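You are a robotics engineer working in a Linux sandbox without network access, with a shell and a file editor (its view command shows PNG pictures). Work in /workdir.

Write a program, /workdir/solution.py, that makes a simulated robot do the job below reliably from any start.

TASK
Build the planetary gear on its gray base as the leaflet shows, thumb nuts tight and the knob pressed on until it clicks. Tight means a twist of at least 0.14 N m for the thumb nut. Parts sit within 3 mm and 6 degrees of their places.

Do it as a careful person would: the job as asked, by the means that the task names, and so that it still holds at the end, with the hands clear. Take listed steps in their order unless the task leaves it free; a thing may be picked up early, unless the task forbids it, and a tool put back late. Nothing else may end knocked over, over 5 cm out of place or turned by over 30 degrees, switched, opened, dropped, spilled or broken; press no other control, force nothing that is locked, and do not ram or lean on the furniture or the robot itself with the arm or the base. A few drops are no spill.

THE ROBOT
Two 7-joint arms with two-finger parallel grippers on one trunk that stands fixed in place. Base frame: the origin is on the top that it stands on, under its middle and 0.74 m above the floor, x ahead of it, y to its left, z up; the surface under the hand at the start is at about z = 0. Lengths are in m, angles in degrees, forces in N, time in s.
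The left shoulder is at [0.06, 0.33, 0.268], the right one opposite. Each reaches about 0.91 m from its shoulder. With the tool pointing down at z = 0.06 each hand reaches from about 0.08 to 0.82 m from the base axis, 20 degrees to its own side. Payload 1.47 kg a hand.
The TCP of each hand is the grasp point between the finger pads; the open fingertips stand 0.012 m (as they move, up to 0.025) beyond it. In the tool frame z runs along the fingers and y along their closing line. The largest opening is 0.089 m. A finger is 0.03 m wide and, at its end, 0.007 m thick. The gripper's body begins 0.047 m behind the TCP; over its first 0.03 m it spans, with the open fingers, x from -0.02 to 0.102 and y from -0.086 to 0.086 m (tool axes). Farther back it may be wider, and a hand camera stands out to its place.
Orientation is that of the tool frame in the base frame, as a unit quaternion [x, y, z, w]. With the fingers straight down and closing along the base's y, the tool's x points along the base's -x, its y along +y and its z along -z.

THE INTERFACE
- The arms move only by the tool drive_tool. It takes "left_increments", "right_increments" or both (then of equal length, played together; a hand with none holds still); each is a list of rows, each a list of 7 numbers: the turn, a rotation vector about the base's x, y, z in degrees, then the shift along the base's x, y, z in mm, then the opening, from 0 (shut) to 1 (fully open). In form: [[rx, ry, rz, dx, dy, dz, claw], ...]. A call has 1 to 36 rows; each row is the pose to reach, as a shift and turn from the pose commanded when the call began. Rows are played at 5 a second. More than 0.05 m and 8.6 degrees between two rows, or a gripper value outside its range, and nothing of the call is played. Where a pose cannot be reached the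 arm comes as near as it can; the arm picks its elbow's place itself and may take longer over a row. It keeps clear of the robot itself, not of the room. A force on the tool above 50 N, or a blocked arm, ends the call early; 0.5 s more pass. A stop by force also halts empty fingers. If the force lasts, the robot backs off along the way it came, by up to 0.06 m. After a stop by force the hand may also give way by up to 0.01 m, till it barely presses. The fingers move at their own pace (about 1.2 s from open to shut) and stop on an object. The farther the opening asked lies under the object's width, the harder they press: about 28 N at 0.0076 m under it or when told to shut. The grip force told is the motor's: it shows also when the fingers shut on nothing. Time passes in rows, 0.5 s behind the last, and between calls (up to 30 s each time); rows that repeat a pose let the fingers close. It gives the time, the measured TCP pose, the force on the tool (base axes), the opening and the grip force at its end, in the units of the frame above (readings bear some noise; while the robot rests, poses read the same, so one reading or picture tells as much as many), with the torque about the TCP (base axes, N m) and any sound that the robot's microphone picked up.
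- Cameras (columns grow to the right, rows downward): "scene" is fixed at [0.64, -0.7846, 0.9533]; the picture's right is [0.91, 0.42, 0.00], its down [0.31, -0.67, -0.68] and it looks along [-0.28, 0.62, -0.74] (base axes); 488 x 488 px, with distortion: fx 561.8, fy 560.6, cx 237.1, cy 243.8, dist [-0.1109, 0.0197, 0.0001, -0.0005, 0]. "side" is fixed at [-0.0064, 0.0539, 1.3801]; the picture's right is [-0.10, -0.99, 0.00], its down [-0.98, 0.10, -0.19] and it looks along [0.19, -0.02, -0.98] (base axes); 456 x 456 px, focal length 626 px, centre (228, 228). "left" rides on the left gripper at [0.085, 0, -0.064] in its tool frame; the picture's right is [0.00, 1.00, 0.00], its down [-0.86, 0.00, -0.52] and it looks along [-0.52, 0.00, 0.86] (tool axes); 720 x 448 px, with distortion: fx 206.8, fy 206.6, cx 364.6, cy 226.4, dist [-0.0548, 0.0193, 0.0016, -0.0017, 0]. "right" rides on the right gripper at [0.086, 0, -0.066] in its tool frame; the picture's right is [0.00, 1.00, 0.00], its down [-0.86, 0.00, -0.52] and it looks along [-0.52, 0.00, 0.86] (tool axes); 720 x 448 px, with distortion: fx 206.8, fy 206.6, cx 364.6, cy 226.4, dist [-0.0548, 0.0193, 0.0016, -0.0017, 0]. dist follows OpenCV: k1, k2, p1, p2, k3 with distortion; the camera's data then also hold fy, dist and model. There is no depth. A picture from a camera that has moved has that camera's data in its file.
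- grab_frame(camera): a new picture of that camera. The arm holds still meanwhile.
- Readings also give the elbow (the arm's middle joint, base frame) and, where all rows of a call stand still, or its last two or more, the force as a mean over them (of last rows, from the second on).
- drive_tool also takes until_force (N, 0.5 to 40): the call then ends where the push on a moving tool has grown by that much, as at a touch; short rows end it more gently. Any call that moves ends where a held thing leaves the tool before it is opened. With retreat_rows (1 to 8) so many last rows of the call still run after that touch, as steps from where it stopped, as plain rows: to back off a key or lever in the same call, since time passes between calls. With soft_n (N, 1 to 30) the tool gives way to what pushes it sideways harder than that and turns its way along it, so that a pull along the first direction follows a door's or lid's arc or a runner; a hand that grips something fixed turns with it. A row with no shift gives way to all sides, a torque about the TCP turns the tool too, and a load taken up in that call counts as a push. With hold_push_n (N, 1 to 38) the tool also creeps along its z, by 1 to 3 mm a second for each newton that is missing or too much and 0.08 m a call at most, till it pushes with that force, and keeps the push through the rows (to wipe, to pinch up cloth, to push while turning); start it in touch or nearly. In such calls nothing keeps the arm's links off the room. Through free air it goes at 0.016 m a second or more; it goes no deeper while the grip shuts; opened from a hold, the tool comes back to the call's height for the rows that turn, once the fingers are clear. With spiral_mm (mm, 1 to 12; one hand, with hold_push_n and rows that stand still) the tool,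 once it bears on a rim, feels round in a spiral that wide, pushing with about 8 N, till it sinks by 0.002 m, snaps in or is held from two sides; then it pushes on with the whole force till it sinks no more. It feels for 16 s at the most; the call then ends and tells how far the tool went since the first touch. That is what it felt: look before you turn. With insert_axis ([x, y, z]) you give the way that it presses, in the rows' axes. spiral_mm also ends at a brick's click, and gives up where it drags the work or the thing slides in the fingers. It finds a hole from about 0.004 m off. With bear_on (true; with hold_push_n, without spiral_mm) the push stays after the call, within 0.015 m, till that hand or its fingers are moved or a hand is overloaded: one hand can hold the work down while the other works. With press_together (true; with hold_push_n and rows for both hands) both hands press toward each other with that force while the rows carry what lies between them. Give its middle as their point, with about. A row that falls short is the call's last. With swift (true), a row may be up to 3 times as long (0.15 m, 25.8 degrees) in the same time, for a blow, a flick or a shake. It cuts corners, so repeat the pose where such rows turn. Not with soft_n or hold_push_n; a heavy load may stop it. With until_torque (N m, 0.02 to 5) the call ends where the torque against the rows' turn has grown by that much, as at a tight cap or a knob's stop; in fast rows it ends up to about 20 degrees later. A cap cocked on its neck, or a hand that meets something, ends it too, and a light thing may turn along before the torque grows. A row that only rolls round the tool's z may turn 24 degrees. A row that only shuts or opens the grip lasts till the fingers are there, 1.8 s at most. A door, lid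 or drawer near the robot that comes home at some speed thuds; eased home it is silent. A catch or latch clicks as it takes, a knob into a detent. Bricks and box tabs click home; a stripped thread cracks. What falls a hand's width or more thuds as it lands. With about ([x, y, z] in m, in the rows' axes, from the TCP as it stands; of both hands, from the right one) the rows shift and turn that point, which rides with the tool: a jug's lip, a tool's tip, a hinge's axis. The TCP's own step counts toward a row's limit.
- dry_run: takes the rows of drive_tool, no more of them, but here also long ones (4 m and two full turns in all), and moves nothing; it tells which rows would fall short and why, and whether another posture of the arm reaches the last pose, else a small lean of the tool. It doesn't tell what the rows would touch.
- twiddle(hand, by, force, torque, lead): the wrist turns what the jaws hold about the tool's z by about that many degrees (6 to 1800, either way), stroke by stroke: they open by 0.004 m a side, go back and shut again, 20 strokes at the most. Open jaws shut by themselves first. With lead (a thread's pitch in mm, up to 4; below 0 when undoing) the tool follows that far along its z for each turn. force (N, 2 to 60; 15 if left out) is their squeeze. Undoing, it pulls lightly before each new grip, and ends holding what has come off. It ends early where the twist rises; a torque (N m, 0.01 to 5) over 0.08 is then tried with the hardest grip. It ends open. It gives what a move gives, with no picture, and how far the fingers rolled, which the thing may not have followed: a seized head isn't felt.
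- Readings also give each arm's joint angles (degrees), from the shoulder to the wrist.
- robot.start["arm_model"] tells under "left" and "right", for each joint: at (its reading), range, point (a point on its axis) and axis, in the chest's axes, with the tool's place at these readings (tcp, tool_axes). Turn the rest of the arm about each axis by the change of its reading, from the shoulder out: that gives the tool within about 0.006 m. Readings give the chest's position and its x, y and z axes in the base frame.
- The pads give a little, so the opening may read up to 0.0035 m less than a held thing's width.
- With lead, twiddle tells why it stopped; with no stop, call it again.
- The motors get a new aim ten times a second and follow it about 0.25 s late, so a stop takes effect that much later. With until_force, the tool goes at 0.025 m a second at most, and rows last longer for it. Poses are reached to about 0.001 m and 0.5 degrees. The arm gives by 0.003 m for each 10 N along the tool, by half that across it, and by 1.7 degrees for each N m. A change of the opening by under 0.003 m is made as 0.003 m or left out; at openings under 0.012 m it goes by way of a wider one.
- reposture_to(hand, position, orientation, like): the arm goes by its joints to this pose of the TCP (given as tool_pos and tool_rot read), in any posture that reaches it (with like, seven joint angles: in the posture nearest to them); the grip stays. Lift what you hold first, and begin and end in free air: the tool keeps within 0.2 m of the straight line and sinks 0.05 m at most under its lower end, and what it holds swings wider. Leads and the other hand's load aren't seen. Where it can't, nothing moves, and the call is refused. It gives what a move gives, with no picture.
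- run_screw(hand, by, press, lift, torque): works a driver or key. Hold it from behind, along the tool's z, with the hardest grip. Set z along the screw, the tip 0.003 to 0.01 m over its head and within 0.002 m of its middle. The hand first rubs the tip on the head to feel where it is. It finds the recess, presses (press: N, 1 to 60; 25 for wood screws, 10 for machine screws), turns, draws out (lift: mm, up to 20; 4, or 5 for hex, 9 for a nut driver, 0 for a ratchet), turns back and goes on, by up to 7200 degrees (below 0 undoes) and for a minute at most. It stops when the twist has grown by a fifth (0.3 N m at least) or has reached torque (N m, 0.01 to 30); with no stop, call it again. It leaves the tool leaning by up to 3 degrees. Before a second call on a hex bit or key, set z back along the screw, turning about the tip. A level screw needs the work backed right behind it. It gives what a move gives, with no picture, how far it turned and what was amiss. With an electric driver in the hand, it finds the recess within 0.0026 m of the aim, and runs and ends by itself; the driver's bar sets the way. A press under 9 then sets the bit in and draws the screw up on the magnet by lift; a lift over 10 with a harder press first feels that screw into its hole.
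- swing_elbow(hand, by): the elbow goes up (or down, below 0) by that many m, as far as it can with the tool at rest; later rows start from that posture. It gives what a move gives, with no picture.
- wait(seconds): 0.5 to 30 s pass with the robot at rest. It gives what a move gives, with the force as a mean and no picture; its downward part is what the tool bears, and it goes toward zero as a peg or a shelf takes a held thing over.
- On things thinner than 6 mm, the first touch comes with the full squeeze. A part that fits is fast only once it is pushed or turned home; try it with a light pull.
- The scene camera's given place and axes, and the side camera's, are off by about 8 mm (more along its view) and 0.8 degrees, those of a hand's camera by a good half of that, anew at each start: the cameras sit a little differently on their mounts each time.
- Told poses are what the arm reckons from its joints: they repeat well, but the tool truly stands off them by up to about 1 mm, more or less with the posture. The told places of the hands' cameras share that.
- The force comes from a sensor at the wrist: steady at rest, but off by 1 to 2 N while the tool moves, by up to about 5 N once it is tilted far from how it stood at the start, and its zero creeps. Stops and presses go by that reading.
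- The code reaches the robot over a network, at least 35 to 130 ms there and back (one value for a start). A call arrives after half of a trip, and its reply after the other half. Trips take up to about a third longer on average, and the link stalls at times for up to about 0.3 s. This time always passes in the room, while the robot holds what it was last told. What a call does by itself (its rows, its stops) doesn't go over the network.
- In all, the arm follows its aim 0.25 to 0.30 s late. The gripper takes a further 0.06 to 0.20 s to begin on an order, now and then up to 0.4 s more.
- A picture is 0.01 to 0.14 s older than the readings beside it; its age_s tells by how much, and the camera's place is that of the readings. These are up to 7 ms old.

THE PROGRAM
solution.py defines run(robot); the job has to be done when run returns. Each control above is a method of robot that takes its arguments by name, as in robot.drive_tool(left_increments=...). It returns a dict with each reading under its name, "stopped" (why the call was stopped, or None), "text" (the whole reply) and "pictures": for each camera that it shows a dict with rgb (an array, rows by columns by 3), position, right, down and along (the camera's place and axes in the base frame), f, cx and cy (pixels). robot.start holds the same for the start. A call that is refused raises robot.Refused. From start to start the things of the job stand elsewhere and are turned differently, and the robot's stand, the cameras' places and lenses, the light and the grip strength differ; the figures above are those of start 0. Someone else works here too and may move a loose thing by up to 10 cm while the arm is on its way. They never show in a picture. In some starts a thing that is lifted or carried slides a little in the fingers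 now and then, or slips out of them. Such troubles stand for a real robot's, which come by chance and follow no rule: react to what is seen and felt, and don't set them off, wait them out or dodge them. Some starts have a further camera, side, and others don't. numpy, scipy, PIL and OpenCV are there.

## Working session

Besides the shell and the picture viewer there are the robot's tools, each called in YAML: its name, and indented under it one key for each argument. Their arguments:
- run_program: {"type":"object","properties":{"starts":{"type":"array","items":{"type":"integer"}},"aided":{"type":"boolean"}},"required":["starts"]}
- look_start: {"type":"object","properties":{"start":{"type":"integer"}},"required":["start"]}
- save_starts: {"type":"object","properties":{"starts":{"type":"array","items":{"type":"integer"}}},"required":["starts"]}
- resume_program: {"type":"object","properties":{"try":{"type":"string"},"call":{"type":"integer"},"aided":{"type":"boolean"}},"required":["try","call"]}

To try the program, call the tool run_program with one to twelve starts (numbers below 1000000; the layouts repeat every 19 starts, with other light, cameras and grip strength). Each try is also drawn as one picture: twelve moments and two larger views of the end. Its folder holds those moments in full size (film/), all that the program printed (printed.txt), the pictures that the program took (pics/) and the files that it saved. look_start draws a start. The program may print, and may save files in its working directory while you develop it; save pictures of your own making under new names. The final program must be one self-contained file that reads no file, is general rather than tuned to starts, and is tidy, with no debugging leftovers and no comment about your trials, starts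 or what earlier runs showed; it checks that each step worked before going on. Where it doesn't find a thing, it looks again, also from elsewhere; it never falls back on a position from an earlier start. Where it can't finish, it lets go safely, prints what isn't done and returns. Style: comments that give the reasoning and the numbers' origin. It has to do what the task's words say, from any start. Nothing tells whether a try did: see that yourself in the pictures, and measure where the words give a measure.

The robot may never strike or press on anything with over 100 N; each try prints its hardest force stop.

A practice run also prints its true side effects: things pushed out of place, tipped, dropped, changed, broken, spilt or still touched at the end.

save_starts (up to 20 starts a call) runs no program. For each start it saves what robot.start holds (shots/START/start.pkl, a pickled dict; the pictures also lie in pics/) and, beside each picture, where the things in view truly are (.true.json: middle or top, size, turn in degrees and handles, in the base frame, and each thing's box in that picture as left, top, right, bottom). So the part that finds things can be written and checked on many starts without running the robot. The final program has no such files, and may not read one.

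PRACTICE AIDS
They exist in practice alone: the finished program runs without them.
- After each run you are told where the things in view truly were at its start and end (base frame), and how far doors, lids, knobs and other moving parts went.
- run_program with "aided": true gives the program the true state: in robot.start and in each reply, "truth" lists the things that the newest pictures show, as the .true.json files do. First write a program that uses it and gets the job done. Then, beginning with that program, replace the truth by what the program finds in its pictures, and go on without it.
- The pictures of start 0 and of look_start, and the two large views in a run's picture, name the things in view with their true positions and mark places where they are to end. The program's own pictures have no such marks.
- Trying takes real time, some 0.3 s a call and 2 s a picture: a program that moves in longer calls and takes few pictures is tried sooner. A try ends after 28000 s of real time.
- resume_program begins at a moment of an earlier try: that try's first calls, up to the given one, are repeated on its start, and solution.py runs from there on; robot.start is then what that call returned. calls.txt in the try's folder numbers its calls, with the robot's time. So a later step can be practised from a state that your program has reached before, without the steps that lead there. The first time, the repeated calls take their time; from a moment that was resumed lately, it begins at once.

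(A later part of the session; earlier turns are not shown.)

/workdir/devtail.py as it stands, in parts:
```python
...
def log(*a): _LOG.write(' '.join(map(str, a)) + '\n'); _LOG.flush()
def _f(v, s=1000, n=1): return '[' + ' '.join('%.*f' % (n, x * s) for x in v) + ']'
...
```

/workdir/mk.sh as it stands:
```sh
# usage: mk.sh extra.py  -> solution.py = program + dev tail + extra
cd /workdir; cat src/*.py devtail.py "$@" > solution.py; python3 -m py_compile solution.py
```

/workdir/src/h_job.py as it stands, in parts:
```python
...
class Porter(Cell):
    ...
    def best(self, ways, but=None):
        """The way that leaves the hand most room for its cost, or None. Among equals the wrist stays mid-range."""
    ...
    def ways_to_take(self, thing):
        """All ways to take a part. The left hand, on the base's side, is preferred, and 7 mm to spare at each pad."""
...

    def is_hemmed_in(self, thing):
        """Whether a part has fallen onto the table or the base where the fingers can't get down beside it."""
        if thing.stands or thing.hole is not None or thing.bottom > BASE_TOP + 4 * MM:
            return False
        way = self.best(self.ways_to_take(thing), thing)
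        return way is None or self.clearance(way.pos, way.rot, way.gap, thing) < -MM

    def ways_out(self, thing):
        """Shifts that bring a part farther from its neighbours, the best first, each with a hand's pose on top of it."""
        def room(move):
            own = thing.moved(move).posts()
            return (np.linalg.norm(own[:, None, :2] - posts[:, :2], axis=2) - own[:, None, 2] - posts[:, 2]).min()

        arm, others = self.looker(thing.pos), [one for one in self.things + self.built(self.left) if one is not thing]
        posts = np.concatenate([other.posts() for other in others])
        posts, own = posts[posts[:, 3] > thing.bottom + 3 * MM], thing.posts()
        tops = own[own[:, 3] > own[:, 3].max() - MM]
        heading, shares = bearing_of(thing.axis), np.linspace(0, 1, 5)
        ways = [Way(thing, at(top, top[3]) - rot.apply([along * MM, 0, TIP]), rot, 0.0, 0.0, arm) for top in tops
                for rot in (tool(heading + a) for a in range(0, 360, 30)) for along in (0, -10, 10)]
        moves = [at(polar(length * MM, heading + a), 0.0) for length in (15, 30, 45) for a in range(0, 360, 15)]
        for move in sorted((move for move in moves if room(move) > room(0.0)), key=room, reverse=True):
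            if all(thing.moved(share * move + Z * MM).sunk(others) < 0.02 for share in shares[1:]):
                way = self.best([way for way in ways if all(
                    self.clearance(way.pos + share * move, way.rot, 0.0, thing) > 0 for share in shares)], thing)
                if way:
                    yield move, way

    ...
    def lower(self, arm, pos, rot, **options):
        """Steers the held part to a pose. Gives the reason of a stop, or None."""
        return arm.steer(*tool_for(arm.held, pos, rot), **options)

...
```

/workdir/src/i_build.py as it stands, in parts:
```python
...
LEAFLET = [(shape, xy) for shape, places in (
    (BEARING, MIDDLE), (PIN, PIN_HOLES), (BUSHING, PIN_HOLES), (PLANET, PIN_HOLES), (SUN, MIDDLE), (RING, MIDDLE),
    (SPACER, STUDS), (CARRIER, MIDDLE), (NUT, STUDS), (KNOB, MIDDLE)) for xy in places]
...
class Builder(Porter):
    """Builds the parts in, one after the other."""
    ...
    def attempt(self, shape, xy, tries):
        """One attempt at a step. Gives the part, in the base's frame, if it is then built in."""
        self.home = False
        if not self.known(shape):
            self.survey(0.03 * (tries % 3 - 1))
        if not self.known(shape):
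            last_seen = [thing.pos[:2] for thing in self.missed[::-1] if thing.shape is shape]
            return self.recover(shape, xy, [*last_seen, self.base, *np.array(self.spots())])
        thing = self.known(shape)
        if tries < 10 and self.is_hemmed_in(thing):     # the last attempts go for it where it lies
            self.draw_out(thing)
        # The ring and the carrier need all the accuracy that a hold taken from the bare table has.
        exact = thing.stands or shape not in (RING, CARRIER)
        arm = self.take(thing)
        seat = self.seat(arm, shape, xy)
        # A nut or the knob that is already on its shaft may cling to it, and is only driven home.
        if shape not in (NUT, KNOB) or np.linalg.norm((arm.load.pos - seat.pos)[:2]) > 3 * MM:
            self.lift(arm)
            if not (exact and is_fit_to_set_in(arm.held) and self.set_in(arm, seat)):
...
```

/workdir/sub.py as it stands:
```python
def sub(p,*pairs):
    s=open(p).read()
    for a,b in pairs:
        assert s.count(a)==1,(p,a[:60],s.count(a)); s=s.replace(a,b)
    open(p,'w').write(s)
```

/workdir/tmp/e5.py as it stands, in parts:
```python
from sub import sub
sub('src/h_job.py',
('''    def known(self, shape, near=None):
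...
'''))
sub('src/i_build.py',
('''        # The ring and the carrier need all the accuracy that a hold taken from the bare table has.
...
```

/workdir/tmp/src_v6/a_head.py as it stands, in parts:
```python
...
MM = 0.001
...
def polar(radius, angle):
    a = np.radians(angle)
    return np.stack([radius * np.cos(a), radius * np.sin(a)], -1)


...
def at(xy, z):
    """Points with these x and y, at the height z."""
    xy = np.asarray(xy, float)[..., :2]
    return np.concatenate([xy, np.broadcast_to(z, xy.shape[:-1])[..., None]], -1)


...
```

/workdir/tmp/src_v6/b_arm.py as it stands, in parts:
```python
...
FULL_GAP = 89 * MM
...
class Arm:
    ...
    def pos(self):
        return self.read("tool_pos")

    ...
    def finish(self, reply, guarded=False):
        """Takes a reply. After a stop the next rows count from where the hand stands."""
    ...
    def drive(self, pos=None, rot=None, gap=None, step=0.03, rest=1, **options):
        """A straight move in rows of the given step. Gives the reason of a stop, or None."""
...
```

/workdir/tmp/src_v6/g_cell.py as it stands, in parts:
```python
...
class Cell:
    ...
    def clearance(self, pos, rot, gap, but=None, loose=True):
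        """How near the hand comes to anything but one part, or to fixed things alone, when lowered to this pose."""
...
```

```bash
cd /workdir && cat src/e_shape.py
```

```text
# ---------------------------------------------------------------------------------------------
# The parts' shapes
# ---------------------------------------------------------------------------------------------

class Tier:
    """An upright prism between two heights, in mm.

    It is round, or has so many lobes, given as (angle, radius) from the middle of a lobe to the
    middle of the gap beside it.
    """

    def __init__(self, low, high, outline, lobes=0):
        self.low, self.high, self.lobes = low * MM, high * MM, lobes
        if lobes:
            half = np.array(outline, float)
            one = np.r_[half[:0:-1] * [-1, 1], half[:-1]]
            corners = np.concatenate([polar(one[:, 1], one[:, 0] + k * 360 / lobes) for k in range(lobes)])
        else:
            corners = polar(outline, np.arange(0, 360, 2))
        self.corners = np.r_[corners, corners[:1]] * MM
        self.lengths = np.r_[0, np.cumsum(np.linalg.norm(np.diff(self.corners, axis=0), axis=1))]
        xy = self.along(np.linspace(0, self.lengths[-1], 4000))
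        self.radii = np.interp(np.arange(1441) / 4 - 180, np.degrees(np.arctan2(xy[:, 1], xy[:, 0])),
                               np.hypot(*xy.T), period=360)
        self.radius = self.radii.max()
        self.toothed = lobes >= 12 and np.ptp(self.radii) > 3 * MM
        # From this slant of the sight on, its sides show as two straight lines; those of a plate never do.
        self.flanks_show = 1.4 if lobes >= 12 else math.inf if lobes else 0.15

    def along(self, lengths):
        """The points so far along its outline."""
        return np.stack([np.interp(lengths, self.lengths, c) for c in self.corners.T], -1)

    def edges(self, eye, spacing, hollow):
        """Its rims and the upright lines that show to an eye, as (points, tangents)."""
        count = round(self.lengths[-1] / spacing)
        lengths = (np.arange(count) + 0.5) * self.lengths[-1] / count
        xy, ahead = self.along(lengths), self.along(lengths + 0.2 * MM) - self.along(lengths - 0.2 * MM)
        away, z = np.hypot(*eye[:2]), np.arange(self.low + spacing / 2, self.high, spacing)
        sideways = away / max(abs(eye[2] - self.high), MM)
        # The far rim of teeth lies in their shade and hardly shows.
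        levels = (self.low, self.high) if self.lobes < 12 else (self.high if eye[2] > self.low else self.low,)
        lines = []
        if self.toothed:    # seen from the side, teeth show by their tips and not by their rims
            levels = levels if sideways < 2 else ()
            lines = np.arange(self.lobes) * 360 / self.lobes if sideways > 1.4 and not hollow else []
        elif not hollow and away > 2 * self.radius and sideways > self.flanks_show:     # where the sight grazes it
            lines = bearing_of(eye) + np.array([-1, 1]) * math.degrees(math.acos(self.radius / away))
        return ([(at(xy, level), at(unit(ahead), 0.0)) for level in levels]
                + [(at(polar(self.radius, angle + 0 * z), z), np.tile(Z, (len(z), 1))) for angle in lines])

    def holds(self, radius, angle, z, margin):
        """Which points lie within it, when it is grown by a margin."""
        edge = self.radii[(angle * 4 + 720.5).astype(int)] if self.lobes else self.radius
        return (radius < edge + margin) & (z > self.low - margin) & (z < self.high + margin)


def teeth(count, *flank):
    """A gear's outline for Tier, from the (radius, half width) of a tooth at its tip down to its root."""
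    corners = [(math.degrees(math.asin(width / radius)), radius) for radius, width in flank]
    return [(0, flank[0][0]), *corners, (180 / count, flank[-1][0])], count


class Shape:
    """A kind of part, standing upright on its own origin.

    hollows are cut out of the tiers; marks are further circles (x, y, z, radius) that show on it.
    paint is a circle (radius, z) on which its colour shows, and colour the bounds of that colour
    against the table's, as (light, red, blue) in View.tone.
    """

    def __init__(self, name, paint, colour, tiers, hollows=(), marks=()):
        self.name, self.tiers, self.hollows, self.colour = name, tiers, hollows, np.array(colour).T
        self.radius, self.height = max(t.radius for t in tiers), max(t.high for t in tiers)
        self.lobes = max(t.lobes for t in [*tiers, *hollows])
        self.period = 360 / (self.lobes or 1)
        self.spacing = float(np.clip(self.radius / 20, 0.8 * MM, 2 * MM))
        self.marks = [circle(r * MM, z * MM, round(6.3 * r * MM / self.spacing), np.array([x, y]) * MM)
                      for x, y, z, r in marks]
        self.paint = circle(paint[0] * MM, paint[1] * MM, 9)[0]
        # Discs (x, y, z, radius) that enclose it, for keeping the hand clear of it.
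        self.posts = np.array([(0, 0, z, t.radius) for t in tiers
                               for z in np.linspace(t.low, t.high, 2 + int((t.high - t.low) / (12 * MM)))])
        grid = np.mgrid[-1:1:14j, -1:1:14j, 0.05:0.95:8j].reshape(3, -1).T * [self.radius, self.radius, self.height]
        self.flesh = grid[self.solid(grid)]     # points spread through it
        self.drawn = {}

    def solid(self, points):
        """Which points lie within the part."""
        x, y, z = np.moveaxis(points, -1, 0)
        where = np.hypot(x, y), np.degrees(np.arctan2(y, x)), z
        return (np.any([t.holds(*where, -0.1 * MM) for t in self.tiers], 0)
                & ~np.any([t.holds(*where, 0.1 * MM) for t in self.hollows], 0))

    def edges(self, eye):
        """Points and tangents of the edges that an eye sees, all in the part's own frame."""
        edges = [edge for t in [*self.tiers, *self.hollows] for edge in t.edges(eye, self.spacing, t in self.hollows)]
        points, tangents = map(np.concatenate, zip(*edges, *self.marks))
        steps = np.r_[0.8 * MM, np.arange(2 * MM, 20 * MM + 1.2 * self.height, 2 * MM)]
        seen = ~self.solid(points[:, None] + unit(eye - points)[:, None] * steps[:, None]).any(1)
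        return points[seen], tangents[seen]

    def sketches(self, sights):
        """48 of the edge points that show from far off, with their tangents, for some directions of sight.

        Like directions share one sketch, so which one belongs to each sight is given as well.
        """
        rough = np.round(sights * 4)
        codes, first, which = np.unique(rough @ [81, 9, 1], return_index=True, return_inverse=True)
        for code, sight in zip(codes, rough[first]):
            if code not in self.drawn:
                edges = np.array(self.edges(unit(sight) * 0.25 + Z * self.height / 2))
                self.drawn[code] = edges[:, np.linspace(0, edges.shape[1] - 1, 48).astype(int)]
        return np.array([self.drawn[code] for code in codes]), which

    def depth(self, rot):
        """How far the part, turned so, reaches below its origin."""
        up = rot.apply(Z)[2]
        return max(t.radius * math.sqrt(max(1 - up * up, 0)) - z * up for t in self.tiers for z in (t.low, t.high))


def ring_of(radius, first, z, size):
    """Three holes on a circle, as marks for Shape."""
    return [(*polar(radius / MM, first + k * 120), z, size) for k in range(3)]


# The sizes are measured in pictures and by the fingers' opening; the tooth counts are the leaflet's.
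# The bounds of the colours are wide, since the light and each camera's colour cast differ.
STEEL, IVORY = [(-1.2, 1), (-0.08, 0.08), (-0.16, 0.16)], [(-0.7, 0.7), (-0.03, 0.09), (-0.2, 0.02)]
BLACK, BRASS = [(-2.5, -0.3), (-0.1, 0.1), (-0.12, 0.2)], [(-1.6, 0.8), (-0.05, 0.45), (-1.3, -0.22)]
BEARING = Shape("bearing", (7.7, 11), [(-1.5, 0.4), (-0.4, 0.02), (0.1, 0.9)],
                [Tier(0, 11, 11)], [Tier(0, 11, 4)], [(0, 0, 11, 9), (0, 0, 11, 6.2)])
PIN = Shape("pin", (2, 46), STEEL, [Tier(0, 46, 4)])
BUSHING = Shape("bushing", (8, 4), BRASS, [Tier(0, 4, 10), Tier(4, 20, 6)], [Tier(0, 20, 4)])
PLANET = Shape("planet gear", (13, 12), IVORY,
               [Tier(0, 12, *teeth(15, (20.6, 0.55), (18.75, 1.45), (17, 1.9), (15.7, 1.9))), Tier(12, 20, 10)],
               [Tier(0, 20, 6.25)])
SUN = Shape("sun gear", (10, 22), STEEL,
            [Tier(0, 10, 4), Tier(10, 22, *teeth(12, (16.9, 0.55), (15, 1.45), (13.3, 1.9), (11.9, 1.9))),
             Tier(22, 30, 8), Tier(30, 64, 4)])
RING = Shape("ring gear", (61, 18), [(-1.5, 0.3), (-0.7, -0.3), (0.5, 1.0)], [Tier(0, 18, 66)],
             [Tier(0, 16, *teeth(42, (54.8, 0.8), (52.5, 1.9), (50.4, 3.0))), Tier(16, 18, 56)])
SPACER = Shape("spacer", (5, 26), BLACK, [Tier(0, 26, 6.9)], [Tier(0, 26, 3.1)])
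CARRIER = Shape("carrier", (27, 6), [(-1.7, 0.3), (0.6, 1.4), (-1.0, -0.3)],
                [Tier(0, 6, [(0, 41.9), (3, 41.8), (56, 48.9), (60, 49.1)], 3), Tier(6, 17, 13)], [Tier(0, 17, 4.5)],
                ring_of(PIN_CIRCLE, 0, 6, 4.5) + ring_of(STUD_CIRCLE, 60, 6, 3.5))
NUT = Shape("thumb nut", (7, 22), BRASS, [Tier(0, 3, 9.5), Tier(3, 11, 5.2), Tier(11, 22, 10.4)], [Tier(0, 22, 2.8)])
KNOB = Shape("knob", (10, 22), BLACK, [Tier(0, 6, 10.7), Tier(6, 22, [(0, 14.8), (3, 14.7), (12, 14.1), (15, 14)], 12)])
RACK_HOLES = (-14.4, 25.6, 65.6, -60.1)     # the last one has no pin
RACK_PINS = np.array([[x, 0, 6] for x in RACK_HOLES[:3]]) * MM
RACK = Shape("rack", (13, 20.5), [(-0.6, 0.7), (0.01, 0.08), (-0.2, -0.045)],
             [Tier(0, 20.5, [(0, 87.7), (14.08, 90.42), (90, 22)], 2)], marks=[(x, 0, 20.5, 4.2) for x in RACK_HOLES])
BASE = Shape("base", (0, 18), STEEL, [Tier(0, 18, [(0, 75), (40, 97.9), (45, 97.5)], 4)])
STUD = Shape("stud", (2, 39), STEEL, [Tier(0, 39, 2.9)])
RING.posts = np.c_[polar(58, np.arange(0, 360, 10)), [(18, 8.5)] * 36] * MM
RACK.posts = np.array([(x, 0, 20.5, 22.5) for x in range(-66, 67, 12)]
                      + [(x, y, 20.5, 10) for x in (-80, 80) for y in (-14, 14)]) * MM
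BASE.posts = np.array([(0, 0, 18, 66)] + [(x, y, 18, 16) for x in range(-60, 61, 12) for y in range(-60, 61, 12)
                                          if 60 in (abs(x), abs(y))]) * MM

KINDS = [BEARING, BUSHING, PLANET, SUN, RING, SPACER, CARRIER, NUT, KNOB, RACK]     # pins are found by their rack
EITHER_WAY = (BEARING, PIN, SPACER)     # both ends of these are alike
# The tilts of its axis at which a part can rest on the table, from its sizes.
RESTS = {BEARING: (0, 90), PIN: (0, 90), BUSHING: (0, 104, 180), PLANET: (0, 90, 143, 180), SUN: (0, 38, 107),
         RING: (0,), SPACER: (0, 90), CARRIER: (0,), NUT: (0, 86, 180), KNOB: (0, 90, 180)}
# Below these scores an outline is taken for chance. Teeth and bare steel show less clearly than the rest.
LEAST_MERIT = {BEARING: 0.37, PIN: 0.2, BUSHING: 0.38, PLANET: 0.32, SUN: 0.32, RING: 0.33, SPACER: 0.5,
               CARRIER: 0.38, NUT: 0.46, KNOB: 0.48, RACK: 0.55}
FAINT = 0.6     # this share of the least score will do for a part that is expected at a place


class Thing:
    """A part with its pose: the middle of its underside, and its turn. It stands among others that may hide it."""

    def __init__(self, shape, pos, rot, among=()):
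        self.shape, self.pos, self.rot, self.among = shape, np.array(pos, float), rot, among
        self.merit = 0.0        # how well its edges showed
        self.rank = 1.0         # how far it is believed against another claim to its spot
        self.hole = None        # for a pin in the rack, which hole it is in

    @property
    def yaw(self):
        return bearing_of(self.rot.apply(X))

    @property
    def axis(self):
        return self.rot.apply(Z)

    @property
    def middle(self):
        return self.pos + self.axis * self.shape.height / 2

    @property
    def tilt(self):
        return math.degrees(math.acos(np.clip(self.axis[2], -1, 1)))

    @property
    def bottom(self):
        return self.pos[2] - self.shape.depth(self.rot)

    @property
    def stands(self):
        """Whether it stands upright on the table."""
        return self.axis[2] > 0.9999 and abs(self.pos[2]) < MM

    def moved(self, by=0.0):
        return Thing(self.shape, self.pos + by, self.rot, self.among)

    def within(self, pos, rot):
        """The same part in the frame that has this pose."""
        return Thing(self.shape, rot.inv().apply(self.pos - pos), rot.inv() * self.rot)

    def out_of(self, pos, rot):
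        """The same part, so far given in the frame that has this pose, in the outer frame."""
        return Thing(self.shape, pos + rot.apply(self.pos), rot * self.rot)

    def posts(self):
        """Upright cylinders (x, y, radius, top) that enclose it."""
        points = self.pos + self.rot.apply(self.shape.posts[:, :3])
        radii = self.shape.posts[:, 3]
        return np.c_[points[:, :2], radii, points[:, 2] + radii * np.linalg.norm(self.axis[:2])]

    def sunk(self, others):
        """The largest share of its bulk, or of another's, that would take up the same room."""
        near = [other for other in others
                if np.linalg.norm(other.middle - self.middle) < other.shape.radius + self.shape.radius + 50 * MM]
        return max((b.shape.solid(b.rot.inv().apply(a.pos + a.rot.apply(a.shape.flesh) - b.pos)).mean()
                    for other in near for a, b in ((self, other), (other, self))), default=0.0)

    def hides(self, points, eye):
        """Which points it hides from an eye."""
        sights = points[:, None] + unit(eye - points)[:, None] * np.arange(1, 90, 2)[:, None] * MM - self.pos
        sights = sights @ self.rot.as_matrix()
        inside = (np.abs(sights[..., :2]) < self.shape.radius).all(-1) & (sights[..., 2] < self.shape.height)
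        inside[inside] = self.shape.solid(sights[inside])
        return inside.any(1)

    def edges(self, view):
        """Its edges that show in a picture: points, their pixels, the normals there, and their share of all."""
        points, tangents = self.shape.edges(self.rot.inv().apply(view.place - self.pos))
        points = self.pos + self.rot.apply(points)
        uv, normals = view.normals(points, self.rot.apply(tangents))
        seen = view.shows(uv)
        for other in self.among:
            if np.linalg.norm(other.pos - self.pos) < other.shape.radius + self.shape.radius + 60 * MM:
                seen[seen] = ~other.hides(points[seen], view.place)
        return points[seen], uv[seen], normals[seen], seen.mean()

    def fit(self, views, freedoms, reaches=(2.5, 1.5, 1.2)):
        """Moves the part so that its edges meet those of the pictures, and scores the match.

        freedoms are the motions allowed, as rows of a shift and a turn (rad) about the part's
        origin; the length of each says how far off the pose may be that way. reaches are the
        distances, in pixels, over which an edge is sought in each round.
        """
        freedoms, moved = np.array(freedoms), np.zeros(len(freedoms))
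        for reach in reaches:
            slopes, misses = [np.zeros((0, len(freedoms)))], [np.zeros(0)]
            for view in views:
                points, uv, normals, _ = self.edges(view)
                if len(uv):
                    edge, met = view.snap(uv, normals, reach)
                    met &= view.agreement(edge, normals) > 0.2
                    shifts = freedoms[:, None, :3] + np.cross(freedoms[:, None, 3:], points - self.pos)
                    slopes.append(((view.project(points + 0.01 * shifts) - uv) * normals).sum(2).T[met] * 100)
                    misses.append(((edge - uv) * normals).sum(1)[met])
            slopes, misses, step = np.concatenate(slopes), np.concatenate(misses), 0 * moved
            for scale in (reach, reach / 2, reach / 3):     # stray edges count for less and less
                weighted = slopes.T / (1 + ((slopes @ step - misses) / scale) ** 2)
                step = np.linalg.solve(weighted @ slopes + np.eye(len(step)), weighted @ misses - moved)
            moved += step
            self.pos = self.pos + (step @ freedoms)[:3]
            self.rot = Rotation.from_rotvec((step @ freedoms)[3:]) * self.rot
        self.merit = self.score(views)
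        return self

    def score(self, views):
        """From 0 on bare ground to 1 where every edge shows."""
        if self.shape is PIN and self.tilt > 45:
            return self.streak(views)
        total, count = 0.0, 5
        for view in views:
            _, uv, normals, _ = self.edges(view)
            if len(uv):
                edge, met = view.snap(uv, normals, 1.2)
                nearness = np.exp(-((edge - uv) ** 2).sum(1))
                total += (met * nearness * np.maximum(view.agreement(edge, normals), 0)).sum()
                count += len(uv)
        return float(total / count)

    def stands_out(self, views):
        """How much denser unexplained edges lie within its outline than round it; about 0.5 for a lone part."""
        scores = []
        for view in views:
            inside = np.zeros_like(view.clear)
            for tier in self.shape.tiers:
                points = self.pos + self.rot.apply(np.r_[at(tier.corners, tier.low), at(tier.corners, tier.high)])
                cv2.fillConvexPoly(inside, cv2.convexHull(np.round(view.project(points)).astype(np.int32)), 1)
            inside, rim, around = (cv2.dilate(inside, np.ones((size, size))) > 0 for size in (3, 7, 25))
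            if (inside & view.open).sum() > 30:
                scores.append(view.sharp[inside & view.open].mean() - 2 * view.sharp[around & ~rim].mean())
        return float(sum(scores) / max(len(scores), len(views) / 2))

    def streak(self, views):
        """The score of a lying pin, which shows less by its outline than by the gleam along it.

        Unlike the edge of some larger thing, that ends with the pin, and the ground is the same on both sides.
        """
        along = np.r_[np.linspace(2, 44, 12), np.linspace(50, 66, 5), np.linspace(-20, -4, 5)] * MM
        scores = []
        for view in views:
            uv, normals = view.normals(self.pos + along[:, None] * self.axis, self.axis)
            across = normals * view.focal[0] * MM / np.linalg.norm(self.middle - view.place)
            lines = np.max([view.agreement(uv + k * across, normals) for k in np.linspace(-3.5, 3.5, 7)], 0)
            step = np.abs(sample(view.tone, uv + 7 * across) - sample(view.tone, uv - 7 * across)).sum(1)
            if view.shows(uv[:12]).mean() > 0.7:
                beyond = max(lines[12:17].mean(), lines[17:].mean())
                scores.append(lines[:12].mean() - beyond - 0.8 * np.median(step[:12]))
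        return float(sum(scores) / max(len(scores), len(views) / 2))


def overlap(one, other):
    """Whether two things claim the same spot of the table."""
    a, b = one.posts(), other.posts()
    return (np.linalg.norm(a[:, None, :2] - b[:, :2], axis=2) < 0.7 * (a[:, None, 2] + b[:, 2])).any()


def alike(one, other):
    return np.linalg.norm(one.middle - other.middle) < 4 * MM and one.axis @ other.axis > 0.97


# ---------------------------------------------------------------------------------------------
# Finding parts in pictures
# ---------------------------------------------------------------------------------------------

def shift(direction, size):
    """A freedom for Thing.fit: a shift of about this size."""
    return np.r_[np.asarray(direction, float) * size, 0, 0, 0]


def turn(axis, angle):
    """A freedom for Thing.fit: a turn by about this angle."""
    return np.r_[0, 0, 0, np.asarray(axis, float) * math.radians(angle)]


STEEPEST = 1.2      # tangent of the most slanting sight at which a part is still told well
WIDE = (4, 3, 2, 1.5, 1.2)      # reaches for the fit of a pose that is only roughly known
ON_A_LEVEL = [shift(X, 3 * MM), shift(Y, 3 * MM), turn(Z, 5)]
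ANYHOW = [shift(axis, 3 * MM) for axis in (X, Y, Z)] + [turn(axis, 8) for axis in (X, Y, Z)]


def spins(shape):
    """A part's turns about its axis, in steps that move its outline by about 2 mm, 4 mm for the largest."""
    steps = math.ceil(math.radians(shape.period) * min(shape.radius, 40 * MM) / (2 * MM)) if shape.lobes else 1
    return [spin(k * shape.period / steps) for k in range(steps)]


def candidates(view, shape, rots, level, allowed, most=8):
    """Searches a picture for parts of one kind, turned in one of the ways rots, that rest at this level.

    All rots have the same tilt. allowed tells which places for a part's middle count.
    """
    stride = 4 if shape is RACK else 2
    half = Z * shape.height / 2
    pixels = np.argwhere(view.clear[::stride, ::stride])[:, ::-1] * stride
    middles = view.cast(pixels, level + shape.depth(rots[0]) + rots[0].apply(half)[2])
    sights = unit(view.place - middles)
    keep = (sights[:, 2] > math.cos(math.atan(STEEPEST))) & allowed(middles)
    # Most of the picture is ruled out by having no edges of the part's colour nearby.
    size = 2 * round(view.focal[0] * shape.radius / view.place[2]) + 7
    keep &= sample(cv2.blur(np.float32(view.coloured(shape.colour) * view.busy), (size, size)), pixels) > 0.05
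    middles, sights = middles[keep], sights[keep]
    best, which = np.zeros(len(middles)), np.zeros(len(middles), int)
    for k, rot in enumerate(rots):
        if k == 0 or (rot.apply(Z) - rots[k - 1].apply(Z)).any():
            uv = view.project(middles[:, None] + rot.apply(shape.paint - half))
            likely = np.flatnonzero(view.painted(uv, shape.colour) & (sample(view.busy, uv).mean(1) > 0.5))
        if len(likely):
            sketches, kind = shape.sketches(sights[likely] @ rot.as_matrix())
            sketches, places = sketches @ rot.as_matrix().T, likely
            for step in (6, 2, 1):      # a few of the points are enough to rule out most places
                points, tangents = sketches[:, :, step // 2::step][kind].transpose(1, 0, 2, 3)
                origins = middles[places, None] - rot.apply(half)
                scores = view.agreement(*view.normals(origins + points, tangents)).mean(1)
                good = scores > 0.25 - 0.02 * (step - 1)
                places, kind, scores = places[good], kind[good], scores[good]
            which[places[scores > best[places]]] = k
            best[places] = np.maximum(best[places], scores)
    found = []
    while len(found) < most and best.max(initial=0) > 0.25:
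        i = best.argmax()
        found.append(Thing(shape, middles[i] - rots[which[i]].apply(half), rots[which[i]]))
        found[-1].merit = best[i]
        best[np.linalg.norm(middles - middles[i], axis=1) < min(shape.radius, 20 * MM)] = 0
    return found


def tilted(shape, tilt):
    """All turns of a part whose axis is tilted so far, in steps that move its outline by about 3 mm."""
    size = max(shape.height, 2 * min(shape.radius, 20 * MM))
    count = max(1, round(math.sin(math.radians(tilt)) * math.pi * size / (3 * MM)))
    turns = spins(shape) if tilt < 30 or tilt > 150 else [spin(shape.period / 2)]    # on its side it rests on two teeth
    return [Rotation.from_euler("ZY", [360 * k / count, tilt], degrees=True) * rot
            for k in range(count) for rot in turns]


def triangulate(thing, seer, views):
    """Slides a part along one view's line of sight to where the others agree best."""
    if thing.shape is PIN and thing.tilt > 45:      # its outline is too faint for that
        thing.merit = thing.streak(views)
        return thing
    sight = seer.place - thing.middle
    shifts = np.outer(np.arange(-30, 31, 2) * MM, sight / sight[2])
    scores = np.zeros(len(shifts))
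    for view in views:
        sketch = thing.shape.sketches(thing.rot.inv().apply(unit(view.place - thing.middle))[None])[0][0]
        points, tangents = sketch @ thing.rot.as_matrix().T
        uv, normals = view.normals(thing.pos + shifts[:, None] + points, tangents)
        scores += (view.agreement(uv, normals) * view.shows(uv)).mean(1) / len(views)
    scores[thing.bottom + shifts[:, 2] < -4 * MM] = -1
    thing.pos, thing.merit = thing.pos + shifts[scores.argmax()], scores.max()
    return thing


def by_colour(shape, views, allowed):
    """Rough poses of the ring or the carrier, however they lie: each is the only thing of its colour.

    In every picture their outer rims have to lie on that colour, and near where it ends. Poses are
    drawn at random, each time round the best of the last draw, till they do.
    """
    misses, middles = [], []
    for view in views:
        patch = cv2.morphologyEx(np.uint8(view.coloured(shape.colour)), cv2.MORPH_OPEN, np.ones((3, 3)))
        patch = cv2.morphologyEx(patch, cv2.MORPH_CLOSE, np.ones((15, 15)))     # over the carrier's holes
        outside, inside = (cv2.distanceTransform(side, cv2.DIST_L2, 3) for side in (1 - patch, patch))
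        misses.append((np.minimum(outside + 0.5 * inside, 30) - 3) * view.clear)    # hidden counts as 3 pixels off
        if (patch * view.clear).any():
            places = view.cast(np.argwhere(patch * view.clear)[::5, ::-1], 35 * MM)
            middles += list(places[allowed(places)])
    tier, random, found = shape.tiers[0], np.random.default_rng(0), []
    outline = tier.along(np.linspace(0, tier.lengths[-1], 30, endpoint=False))
    rims = np.r_[at(outline, tier.low), at(outline, tier.high)]
    for yaw in (0, 30, 60, 90) if len(middles) > 200 else ():
        mean, spread = np.r_[np.mean(middles, 0), 0, 0, yaw], np.array([20 * MM] * 3 + [12] * 3)
        for _ in range(30):
            poses = mean + spread * random.normal(size=(150, 6))
            rots = Rotation.from_rotvec(at(poses[:, 3:5], 0.0), degrees=True) * spin(poses[:, 5:])
            points = poses[:, None, :3] + rims @ rots.as_matrix().transpose(0, 2, 1)
            best = np.argsort(sum(sample(miss, view.project(points)).sum(1) for view, miss in zip(views, misses)))[:15]
            mean, spread = poses[best].mean(0), 0.6 * spread + 0.4 * poses[best].std(0)
        found.append(Thing(shape, poses[best[0], :3], rots[best[0]]))
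    return found


def settled(rough, views, known):
    """Fits a part to the pictures, and marks down a pose that it couldn't keep among the known things."""
    shape, rough.among = rough.shape, known
    fits = [rough.moved().fit(views, ANYHOW, WIDE)]
    fits[0].merit -= 0.04 if fits[0].moved(-Z * 5 * MM).sunk(known) > 0 else 0.25     # it has to rest on something
    rest = min(RESTS[shape], key=lambda tilt: abs(tilt - rough.tilt))
    if abs(rest - rough.tilt) < 20 and rough.bottom < 10 * MM:
        tip = Rotation.from_rotvec(unit(np.cross(Z, rough.axis)) * (rest - rough.tilt), degrees=True)
        lying = Thing(shape, rough.pos, tip * rough.rot, known)
        lying.pos += rough.middle - lying.middle
        lying.pos[2] -= lying.bottom
        fits.append(lying.fit(views, ON_A_LEVEL + [turn(lying.axis, 5)] * (0 < rest < 180), WIDE))
    for fit in fits:    # a fit is good to some 2.5 mm in height
        fit.merit -= 2 * fit.moved(Z * 2.5 * MM).sunk(known)
    return max(fits, key=lambda fit: fit.merit)
```

```bash
cd /workdir && sed -n 330,345p runs/043_start115/calls.txt; grep -n -E '^ 33[0-9] |^ 34[01] ' runs/043_start115/log.txt | cut -c1-100; python3 - <<'E'
from sub import sub
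sub('src/h_job.py',
('''    def is_hemmed_in(self, thing):
        """Whether a part has fallen onto the table or the base where the fingers can't get down beside it."""''',
'''    def is_hemmed_in(self, thing, room):
        """Whether a part has fallen onto the table or the base where the fingers have less than this room."""'''),
('way.gap, thing) < -MM','way.gap, thing) < room'),
('''        """Shifts that bring a part farther from its neighbours, the best first, each with a hand's pose on top of it."""''',
'''        """Shifts that bring a part away from its neighbours, the best first, each with a hand's pose on top of it."""'''))
sub('src/i_build.py',
('''        if tries < 10 and self.is_hemmed_in(thing):     # the last attempts go for it where it lies
''','''        # The more attempts have failed, the more room is asked for; but the last ones go for it where it lies.
        if tries < 10 and self.is_hemmed_in(thing, tries * 0.5 * MM):
'''))
E
python3 tmp/mkres.py 043_start115 search098 2 2>&1 || sh py.sh tmp/mkres.py 043_start115 search098 2; sh mk.sh tmp/devrun.py tmp/res.py
```

```text
330 473.1 s reposture_to
331 473.4 s grab_frame
332 492.1 s reposture_to
333 492.2 s dry_run
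334 496.2 s drive_tool
335 496.3 s grab_frame
336 497.6 s drive_tool
337 499.2 s drive_tool
338 500.0 s drive_tool
339 504.8 s reposture_to
340 504.9 s grab_frame
341 507.5 s reposture_to
342 507.6 s grab_frame
343 510.3 s reposture_to
344 510.4 s grab_frame
345 513.0 s reposture_to
403: 330 driv l 499 [339.3 85.6 111.5] y-152.5 F[0.3 -0.7 -0.2] T[0.10 0.03 0.01] g66.9   
404: 331 driv l 500 [339.2 85.6 140.5] y-152.5 F[0.1 -0.2 -0.4] T[0.02 0.01 0.01] g66.9   
405: 332 repo l 505 [331.2 81.2 139.4] y2.5 F[0.6 -0.6 0.1] T[0.09 0.09 0.01] g66.9   
406: 333 pic#95 left
407: 334 repo l 508 [331.0 80.8 139.8] y92.5 F[0.0 -0.3 0.0] T[0.04 0.00 0.01] g66.9   
408: 335 pic#96 left
409: 336 repo l 510 [330.9 80.8 139.8] y-177.5 F[0.1 -0.2 0.1] T[0.02 0.01 0.02] g66.9   
410: 337 pic#97 left
411: 338 repo l 513 [331.1 80.9 139.7] y-87.7 F[0.5 -0.3 -0.4] T[0.04 0.07 0.01] g66.9   
412: 339 pic#98 left
415: 340 repo l 534 [340.8 84.0 139.5] y30.2 F[0.3 -0.5 -0.2] T[0.06 0.04 0.01] g66.9   
417: 341 driv l 538 [340.8 84.6 75.3] y30.3 F[-1.5 0.8 -0.2] T[0.06 -0.10 0.02] g60.8 {'until_force'
```

resume_program:
  try: "043_start115"
  call: 346

```text
start 115: the program ran to its end; ended at 620 s after 48 calls; force stops 0; side effects: none; picture: runs/044_start115/film.png
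truly, at the start (base frame, m): ball bearing middle [0.169, -0.196, 0.006], turned -162.0 degrees; planet pin middle [0.444, -0.038, 0.029], turned -97.0 degrees; flanged bushing middle [0.601, -0.182, 0.01], turned -174.0 degrees; planet gear middle [0.168, 0.082, 0.01], turned -143.0 degrees; tall spacer middle [0.449, 0.093, 0.013], turned -167.0 degrees; planet pin middle [0.439, -0.078, 0.029], turned -97.0 degrees; flanged bushing middle [0.511, -0.26, 0.01], turned 134.0 degrees; planet gear middle [0.222, -0.079, 0.01], turned -172.0 degrees; tall spacer middle [0.303, -0.152, 0.013], turned -143.0 degrees; planet pin middle [0.434, -0.117, 0.029], turned -97.0 degrees; flanged bushing middle [0.53, -0.155, 0.01], turned 12.0 degrees; planet gear middle [0.254, -0.21, 0.01], turned -80.0 degrees; tall spacer middle [0.436, 0.058, 0.013], turned -38.0 degrees; sun gear middle [0.341, -0.249, 0.032], turned -133.0 degrees; ring gear middle [0.226, 0.355, 0.009], turned 109.0 degrees; carrier plate middle [0.407, 0.433, 0.009], turned 66.0 degrees
truly, at the end (base frame, m): ball bearing middle [0.447, 0.229, 0.011], turned -110.0 degrees; planet pin middle [0.298, 0.109, 0.029], turned -27.0 degrees; flanged bushing middle [0.601, -0.182, 0.01], turned -174.0 degrees; planet gear middle [0.168, 0.082, 0.01], turned -143.0 degrees; tall spacer middle [0.449, 0.093, 0.013], turned -167.0 degrees; planet pin middle [0.298, 0.051, 0.029], turned -32.0 degrees; flanged bushing middle [0.511, -0.26, 0.01], turned 134.0 degrees; planet gear middle [0.222, -0.079, 0.01], turned -172.0 degrees; tall spacer middle [0.303, -0.152, 0.013], turned -143.0 degrees; planet pin middle [0.307, 0.045, 0.041], turned -137.0 degrees; flanged bushing middle [0.53, -0.155, 0.01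], turned 12.0 degrees; planet gear middle [0.254, -0.21, 0.01], turned -80.0 degrees; tall spacer middle [0.436, 0.058, 0.013], turned -38.0 degrees; sun gear middle [0.341, -0.249, 0.032], turned -133.0 degrees; ring gear middle [0.226, 0.355, 0.009], turned 109.0 degrees; carrier plate middle [0.407, 0.433, 0.009], turned 66.0 degrees
The pin: resumed.
The planetary gear is built.
```

```bash
cd /workdir && cat > tmp/hem.py <<'E'
# ---- harness: drops between the studs ----
_bring = Builder.bring
_S = {'rng': None, 'done': set()}
def _br(self, arm, pos, rots):
    if _S['rng'] is None: _S['rng'] = np.random.default_rng(int(abs(self.left.mount[0]) * 1e8))
    rng = _S['rng']; step = len(self.seated)
    to_seat = np.linalg.norm(pos[:2] - self.base) < 0.06
    if not to_seat or step in _S['done'] or step not in HEM: return _bring(self, arm, pos, rots)
    _S['done'].add(step)
    shape = arm.held.shape
    spot = at(self.base + polar(rng.uniform(.008, .022), rng.uniform(0, 360)), 0.)
    rot = _bring(self, arm, at(spot, 0.07), rots)
    if rot is None: return rot
    self.lower(arm, at(spot, 0.06), rot, step=0.01)
    arm.drive(rot=Rotation.from_rotvec(arm.aim_rot.apply(Y) * rng.uniform(-8, 8), degrees=True) * arm.aim_rot)
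    log('#D', shape.name, _f(arm.pos))
    g = (arm.gap + 0.012) / FULL_GAP
    rows = [[0, 0, 0, 0, 0, 0, g]] * 3 + [[0, 0, 0, 0, 0, 30., g]] + [[0, 0, 0, 0, 0, 60., 0.]] * 4
    r = self.robot.drive_tool(**{arm.side + '_increments': rows}); arm.aim = arm.aim + Z * .06
    arm.finish(r, True); arm.drive(gap=0.0)
    log('#D not lost?', arm.gap)
    return _bring(self, arm, pos, rots)
Builder.bring = _br
_hem = Builder.is_hemmed_in
def _h(self, thing, room):
    r = _hem(self, thing, room)
    if not thing.stands and thing.hole is None:
        w = self.best(self.ways_to_take(thing), thing)
        log('#D hemmed', r, 'bottom %.1f' % (thing.bottom * 1000), 'asked %.1f' % (room * 1000), w and 'room %.1f' % (1000 * self.clearance(w.pos, w.rot, w.gap, thing)))
    return r
Builder.is_hemmed_in = _h
HEM = (2, 3, 5, 6, 8, 9)
del LEAFLET[10:]
E
sh mk.sh tmp/devrun.py tmp/hem.py
```

```text
(no output)
```

run_program:
  starts: [70,71,78,79]
  aided: true

```text
start 70: the program ran to its end; ended at 1816 s after 801 calls; force stops 0; side effects: none; picture: runs/045_start70/film.png
truly, at the start (base frame, m): ball bearing middle [0.482, -0.214, 0.006], turned -72.0 degrees; planet pin middle [0.363, -0.017, 0.029], turned -90.0 degrees; flanged bushing middle [0.556, -0.147, 0.01], turned -138.0 degrees; planet gear middle [0.221, -0.197, 0.01], turned 145.0 degrees; tall spacer middle [0.208, -0.02, 0.013], turned -112.0 degrees; planet pin middle [0.363, -0.057, 0.029], turned -90.0 degrees; flanged bushing middle [0.126, 0.047, 0.01], turned 74.0 degrees; planet gear middle [0.417, -0.214, 0.01], turned -96.0 degrees; tall spacer middle [0.441, 0.139, 0.013], turned -162.0 degrees; planet pin middle [0.363, -0.097, 0.029], turned -90.0 degrees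; flanged bushing middle [0.214, -0.066, 0.01], turned -134.0 degrees; planet gear middle [0.147, 0.22, 0.01], turned -145.0 degrees; tall spacer middle [0.316, -0.106, 0.013], turned 106.0 degrees; sun gear middle [0.471, 0.197, 0.032], turned 71.0 degrees; ring gear middle [0.271, 0.38, 0.009], turned 40.0 degrees; carrier plate middle [0.475, 0.373, 0.009], turned 86.0 degrees
truly, at the end (base frame, m): ball bearing middle [0.308, 0.135, 0.017], turned -85.0 degrees; planet pin middle [0.29, 0.106, 0.029], turned -31.0 degrees; flanged bushing middle [0.29, 0.106, 0.028], turned -49.0 degrees; planet gear middle [0.343, 0.133, 0.032], turned -173.0 degrees; tall spacer middle [0.208, -0.02, 0.013], turned -112.0 degrees; planet pin middle [0.293, 0.164, 0.029], turned -24.0 degrees; flanged bushing middle [0.343, 0.133, 0.028], turned 32.0 degrees; planet gear middle [0.29, 0.106, 0.032], turned -173.0 degrees; tall spacer middle [0.441, 0.139, 0.013], turned -162.0 degrees; planet pin middle [0.342, 0.133, 0.029], turned -122.0 degrees; planet gear middle [0.293, 0.164, 0.032], turned 139.0 degrees; tall spacer middle [0.316, -0.106, 0.013], turned 106.0 degrees; sun gear middle [0.471, 0.197, 0.032], turned 71.0 degrees; ring gear middle [0.271, 0.38, 0.009], turned 40.0 degrees; carrier plate middle [0.475, 0.373, 0.009], turned 86.0 degrees; thumb nut middle [0.507, 0.065, 0.011], turned 83.0 degrees
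The planet gear: the fingers didn't get down beside it.
The planet gear: the fingers didn't get down beside it.
The planet gear: the fingers didn't get down beside it.
The planet gear: the fingers didn't get down beside it.
The planet gear: the fingers didn't get down beside it.
The planetary gear is built.

start 71: the program ran to its end; ended at 1712 s after 807 calls; force stops 0; side effects: none; picture: runs/045_start71/film.png
truly, at the start (base frame, m): ball bearing middle [0.397, -0.173, 0.006], turned -159.0 degrees; planet pin middle [0.398, 0.012, 0.029], turned -73.0 degrees; flanged bushing middle [0.3, -0.103, 0.01], turned -180.0 degrees; planet gear middle [0.137, 0.191, 0.01], turned -114.0 degrees; tall spacer middle [0.313, 0.016, 0.013], turned 130.0 degrees; planet pin middle [0.41, -0.026, 0.029], turned -73.0 degrees; flanged bushing middle [0.235, -0.206, 0.01], turned 81.0 degrees; planet gear middle [0.315, -0.161, 0.01], turned 109.0 degrees; tall spacer middle [0.199, 0.122, 0.013], turned 59.0 degrees; planet pin middle [0.421, -0.064, 0.029], turned -73.0 degrees; flanged bushing middle [0.49, -0.023, 0.01], turned 91.0 degrees; planet gear middle [0.12, -0.093, 0.01], turned 141.0 degrees; tall spacer middle [0.259, 0.007, 0.013], turned 149.0 degrees; sun gear middle [0.245, -0.139, 0.032], turned 85.0 degrees; ring gear middle [0.287, 0.457, 0.009], turned 151.0 degrees; carrier plate middle [0.454, 0.367, 0.009], turned 174.0 degrees
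truly, at the end (base frame, m): ball bearing middle [0.313, 0.174, 0.017], turned -169.0 degrees; planet pin middle [0.294, 0.147, 0.029], turned -2.0 degrees; flanged bushing middle [0.294, 0.147, 0.028], turned 33.0 degrees; planet gear middle [0.347, 0.171, 0.032], turned -145.0 degrees; tall spacer middle [0.313, 0.016, 0.013], turned 130.0 degrees; planet pin middle [0.298, 0.205, 0.029], turned -14.0 degrees; flanged bushing middle [0.347, 0.171, 0.028], turned 90.0 degrees; planet gear middle [0.298, 0.205, 0.032], turned -84.0 degrees; tall spacer middle [0.199, 0.122, 0.013], turned 59.0 degrees; planet pin middle [0.347, 0.171, 0.029], turned -123.0 degrees; flanged bushing middle [0.298, 0.205, 0.028], turned -12.0 degrees; planet gear middle [0.294, 0.147, 0.032], turned 165.0 degrees; tall spacer middle [0.259, 0.007, 0.013], turned 149.0 degrees; sun gear middle [0.245, -0.139, 0.032], turned 85.0 degrees; ring gear middle [0.287, 0.457, 0.009], turned 151.0 degrees; carrier plate middle [0.454, 0.367, 0.009], turned 174.0 degrees
The planet gear: it had to be drawn out of a tight spot.
The planet gear: it slipped out of the fingers.
The planet gear: it is held fast.
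The planet gear: it slipped out of the fingers.
The planet gear: the base seems to have moved.
The planetary gear is built.

start 78: the program ran to its end; ended at 2541 s after 1268 calls; force stops 0; side effects: none; picture: runs/045_start78/film.png
truly, at the start (base frame, m): ball bearing middle [0.45, 0.216, 0.006], turned -40.0 degrees; planet pin middle [0.387, 0.129, 0.029], turned -90.0 degrees; flanged bushing middle [0.471, 0.404, 0.01], turned 0.0 degrees; planet gear middle [0.362, -0.067, 0.01], turned 18.0 degrees; tall spacer middle [0.536, -0.066, 0.013], turned 81.0 degrees; planet pin middle [0.387, 0.089, 0.029], turned -90.0 degrees; flanged bushing middle [0.195, 0.035, 0.01], turned -80.0 degrees; planet gear middle [0.485, 0.003, 0.01], turned -11.0 degrees; tall spacer middle [0.452, 0.458, 0.013], turned 2.0 degrees; planet pin middle [0.387, 0.049, 0.029], turned -90.0 degrees; flanged bushing middle [0.317, 0.122, 0.01], turned -2.0 degrees; planet gear middle [0.131, 0.262, 0.01], turned -162.0 degrees; tall spacer middle [0.231, 0.069, 0.013], turned 155.0 degrees; sun gear middle [0.246, 0.151, 0.032], turned 35.0 degrees; ring gear middle [0.169, 0.506, 0.009], turned -135.0 degrees; carrier plate middle [0.343, 0.541, 0.009], turned -105.0 degrees
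truly, at the end (base frame, m): ball bearing middle [0.315, 0.28, 0.017], turned -22.0 degrees; planet pin middle [0.298, 0.251, 0.029], turned -75.0 degrees; flanged bushing middle [0.298, 0.251, 0.028], turned -71.0 degrees; planet gear middle [0.349, 0.281, 0.032], turned 70.0 degrees; tall spacer middle [0.536, -0.066, 0.013], turned 81.0 degrees; planet pin middle [0.298, 0.309, 0.029], turned -36.0 degrees; flanged bushing middle [0.349, 0.281, 0.028], turned -79.0 degrees; planet gear middle [0.297, 0.31, 0.032], turned -2.0 degrees; tall spacer middle [0.452, 0.458, 0.013], turned 2.0 degrees; planet pin middle [0.349, 0.28, 0.029], turned -134.0 degrees; flanged bushing middle [0.298, 0.309, 0.028], turned 135.0 degrees; planet gear middle [0.131, 0.262, 0.01], turned -162.0 degrees; tall spacer middle [0.231, 0.069, 0.013], turned 155.0 degrees; sun gear middle [0.246, 0.151, 0.032], turned 35.0 degrees; ring gear middle [0.169, 0.506, 0.009], turned -135.0 degrees; carrier plate middle [0.343, 0.541, 0.009], turned -105.0 degrees
The planet gear: the fingers didn't get down beside it.
The planet gear: the fingers didn't get down beside it.
The planet gear: the fingers didn't get down beside it.
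The planet gear: the fingers didn't get down beside it.
The planet gear: the fingers didn't get down beside it.
Stopped: the planet gear could not be built in. Not done: planet gear

start 79: the program ran to its end; ended at 1388 s after 697 calls; force stops 0; side effects: none; picture: runs/045_start79/film.png
truly, at the start (base frame, m): ball bearing middle [0.511, 0.026, 0.006], turned -115.0 degrees; planet pin middle [0.397, 0.053, 0.029], turned -73.0 degrees; flanged bushing middle [0.235, -0.137, 0.01], turned 167.0 degrees; planet gear middle [0.549, -0.17, 0.01], turned -149.0 degrees; tall spacer middle [0.171, -0.14, 0.013], turned -105.0 degrees; planet pin middle [0.409, 0.015, 0.029], turned -73.0 degrees; flanged bushing middle [0.145, 0.12, 0.01], turned 46.0 degrees; planet gear middle [0.099, 0.026, 0.01], turned 120.0 degrees; tall spacer middle [0.415, -0.133, 0.013], turned 17.0 degrees; planet pin middle [0.42, -0.024, 0.029], turned -73.0 degrees; flanged bushing middle [0.49, -0.038, 0.01], turned 77.0 degrees; planet gear middle [0.437, 0.168, 0.01], turned 179.0 degrees; tall spacer middle [0.528, 0.109, 0.013], turned -106.0 degrees; sun gear middle [0.331, -0.205, 0.032], turned 43.0 degrees; ring gear middle [0.279, 0.449, 0.009], turned 121.0 degrees; carrier plate middle [0.444, 0.388, 0.009], turned 174.0 degrees
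truly, at the end (base frame, m): ball bearing middle [0.313, 0.18, 0.017], turned -80.0 degrees; planet pin middle [0.328, 0.126, 0.022], turned 55.0 degrees; flanged bushing middle [0.294, 0.15, 0.028], turned 173.0 degrees; planet gear middle [0.347, 0.18, 0.032], turned 177.0 degrees; tall spacer middle [0.171, -0.14, 0.013], turned -105.0 degrees; planet pin middle [0.296, 0.209, 0.029], turned 158.0 degrees; flanged bushing middle [0.296, 0.209, 0.028], turned 174.0 degrees; planet gear middle [0.295, 0.209, 0.032], turned 167.0 degrees; tall spacer middle [0.415, -0.133, 0.013], turned 17.0 degrees; planet pin middle [0.347, 0.18, 0.029], turned -118.0 degrees; flanged bushing middle [0.347, 0.18, 0.028], turned 49.0 degrees; planet gear middle [0.294, 0.15, 0.033], turned 27.0 degrees; tall spacer middle [0.528, 0.109, 0.013], turned -106.0 degrees; sun gear middle [0.331, -0.205, 0.032], turned 43.0 degrees; ring gear middle [0.279, 0.449, 0.009], turned 121.0 degrees; carrier plate middle [0.444, 0.388, 0.009], turned 174.0 degrees
The bushing: it doesn't seem to sit in its place.
The planet gear: it slipped out of the fingers.
The planet gear: it had to be drawn out of a tight spot.
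The planet gear: it slipped out of the fingers.
The planet gear: it doesn't seem to sit in its place.
The planetary gear is built.
```

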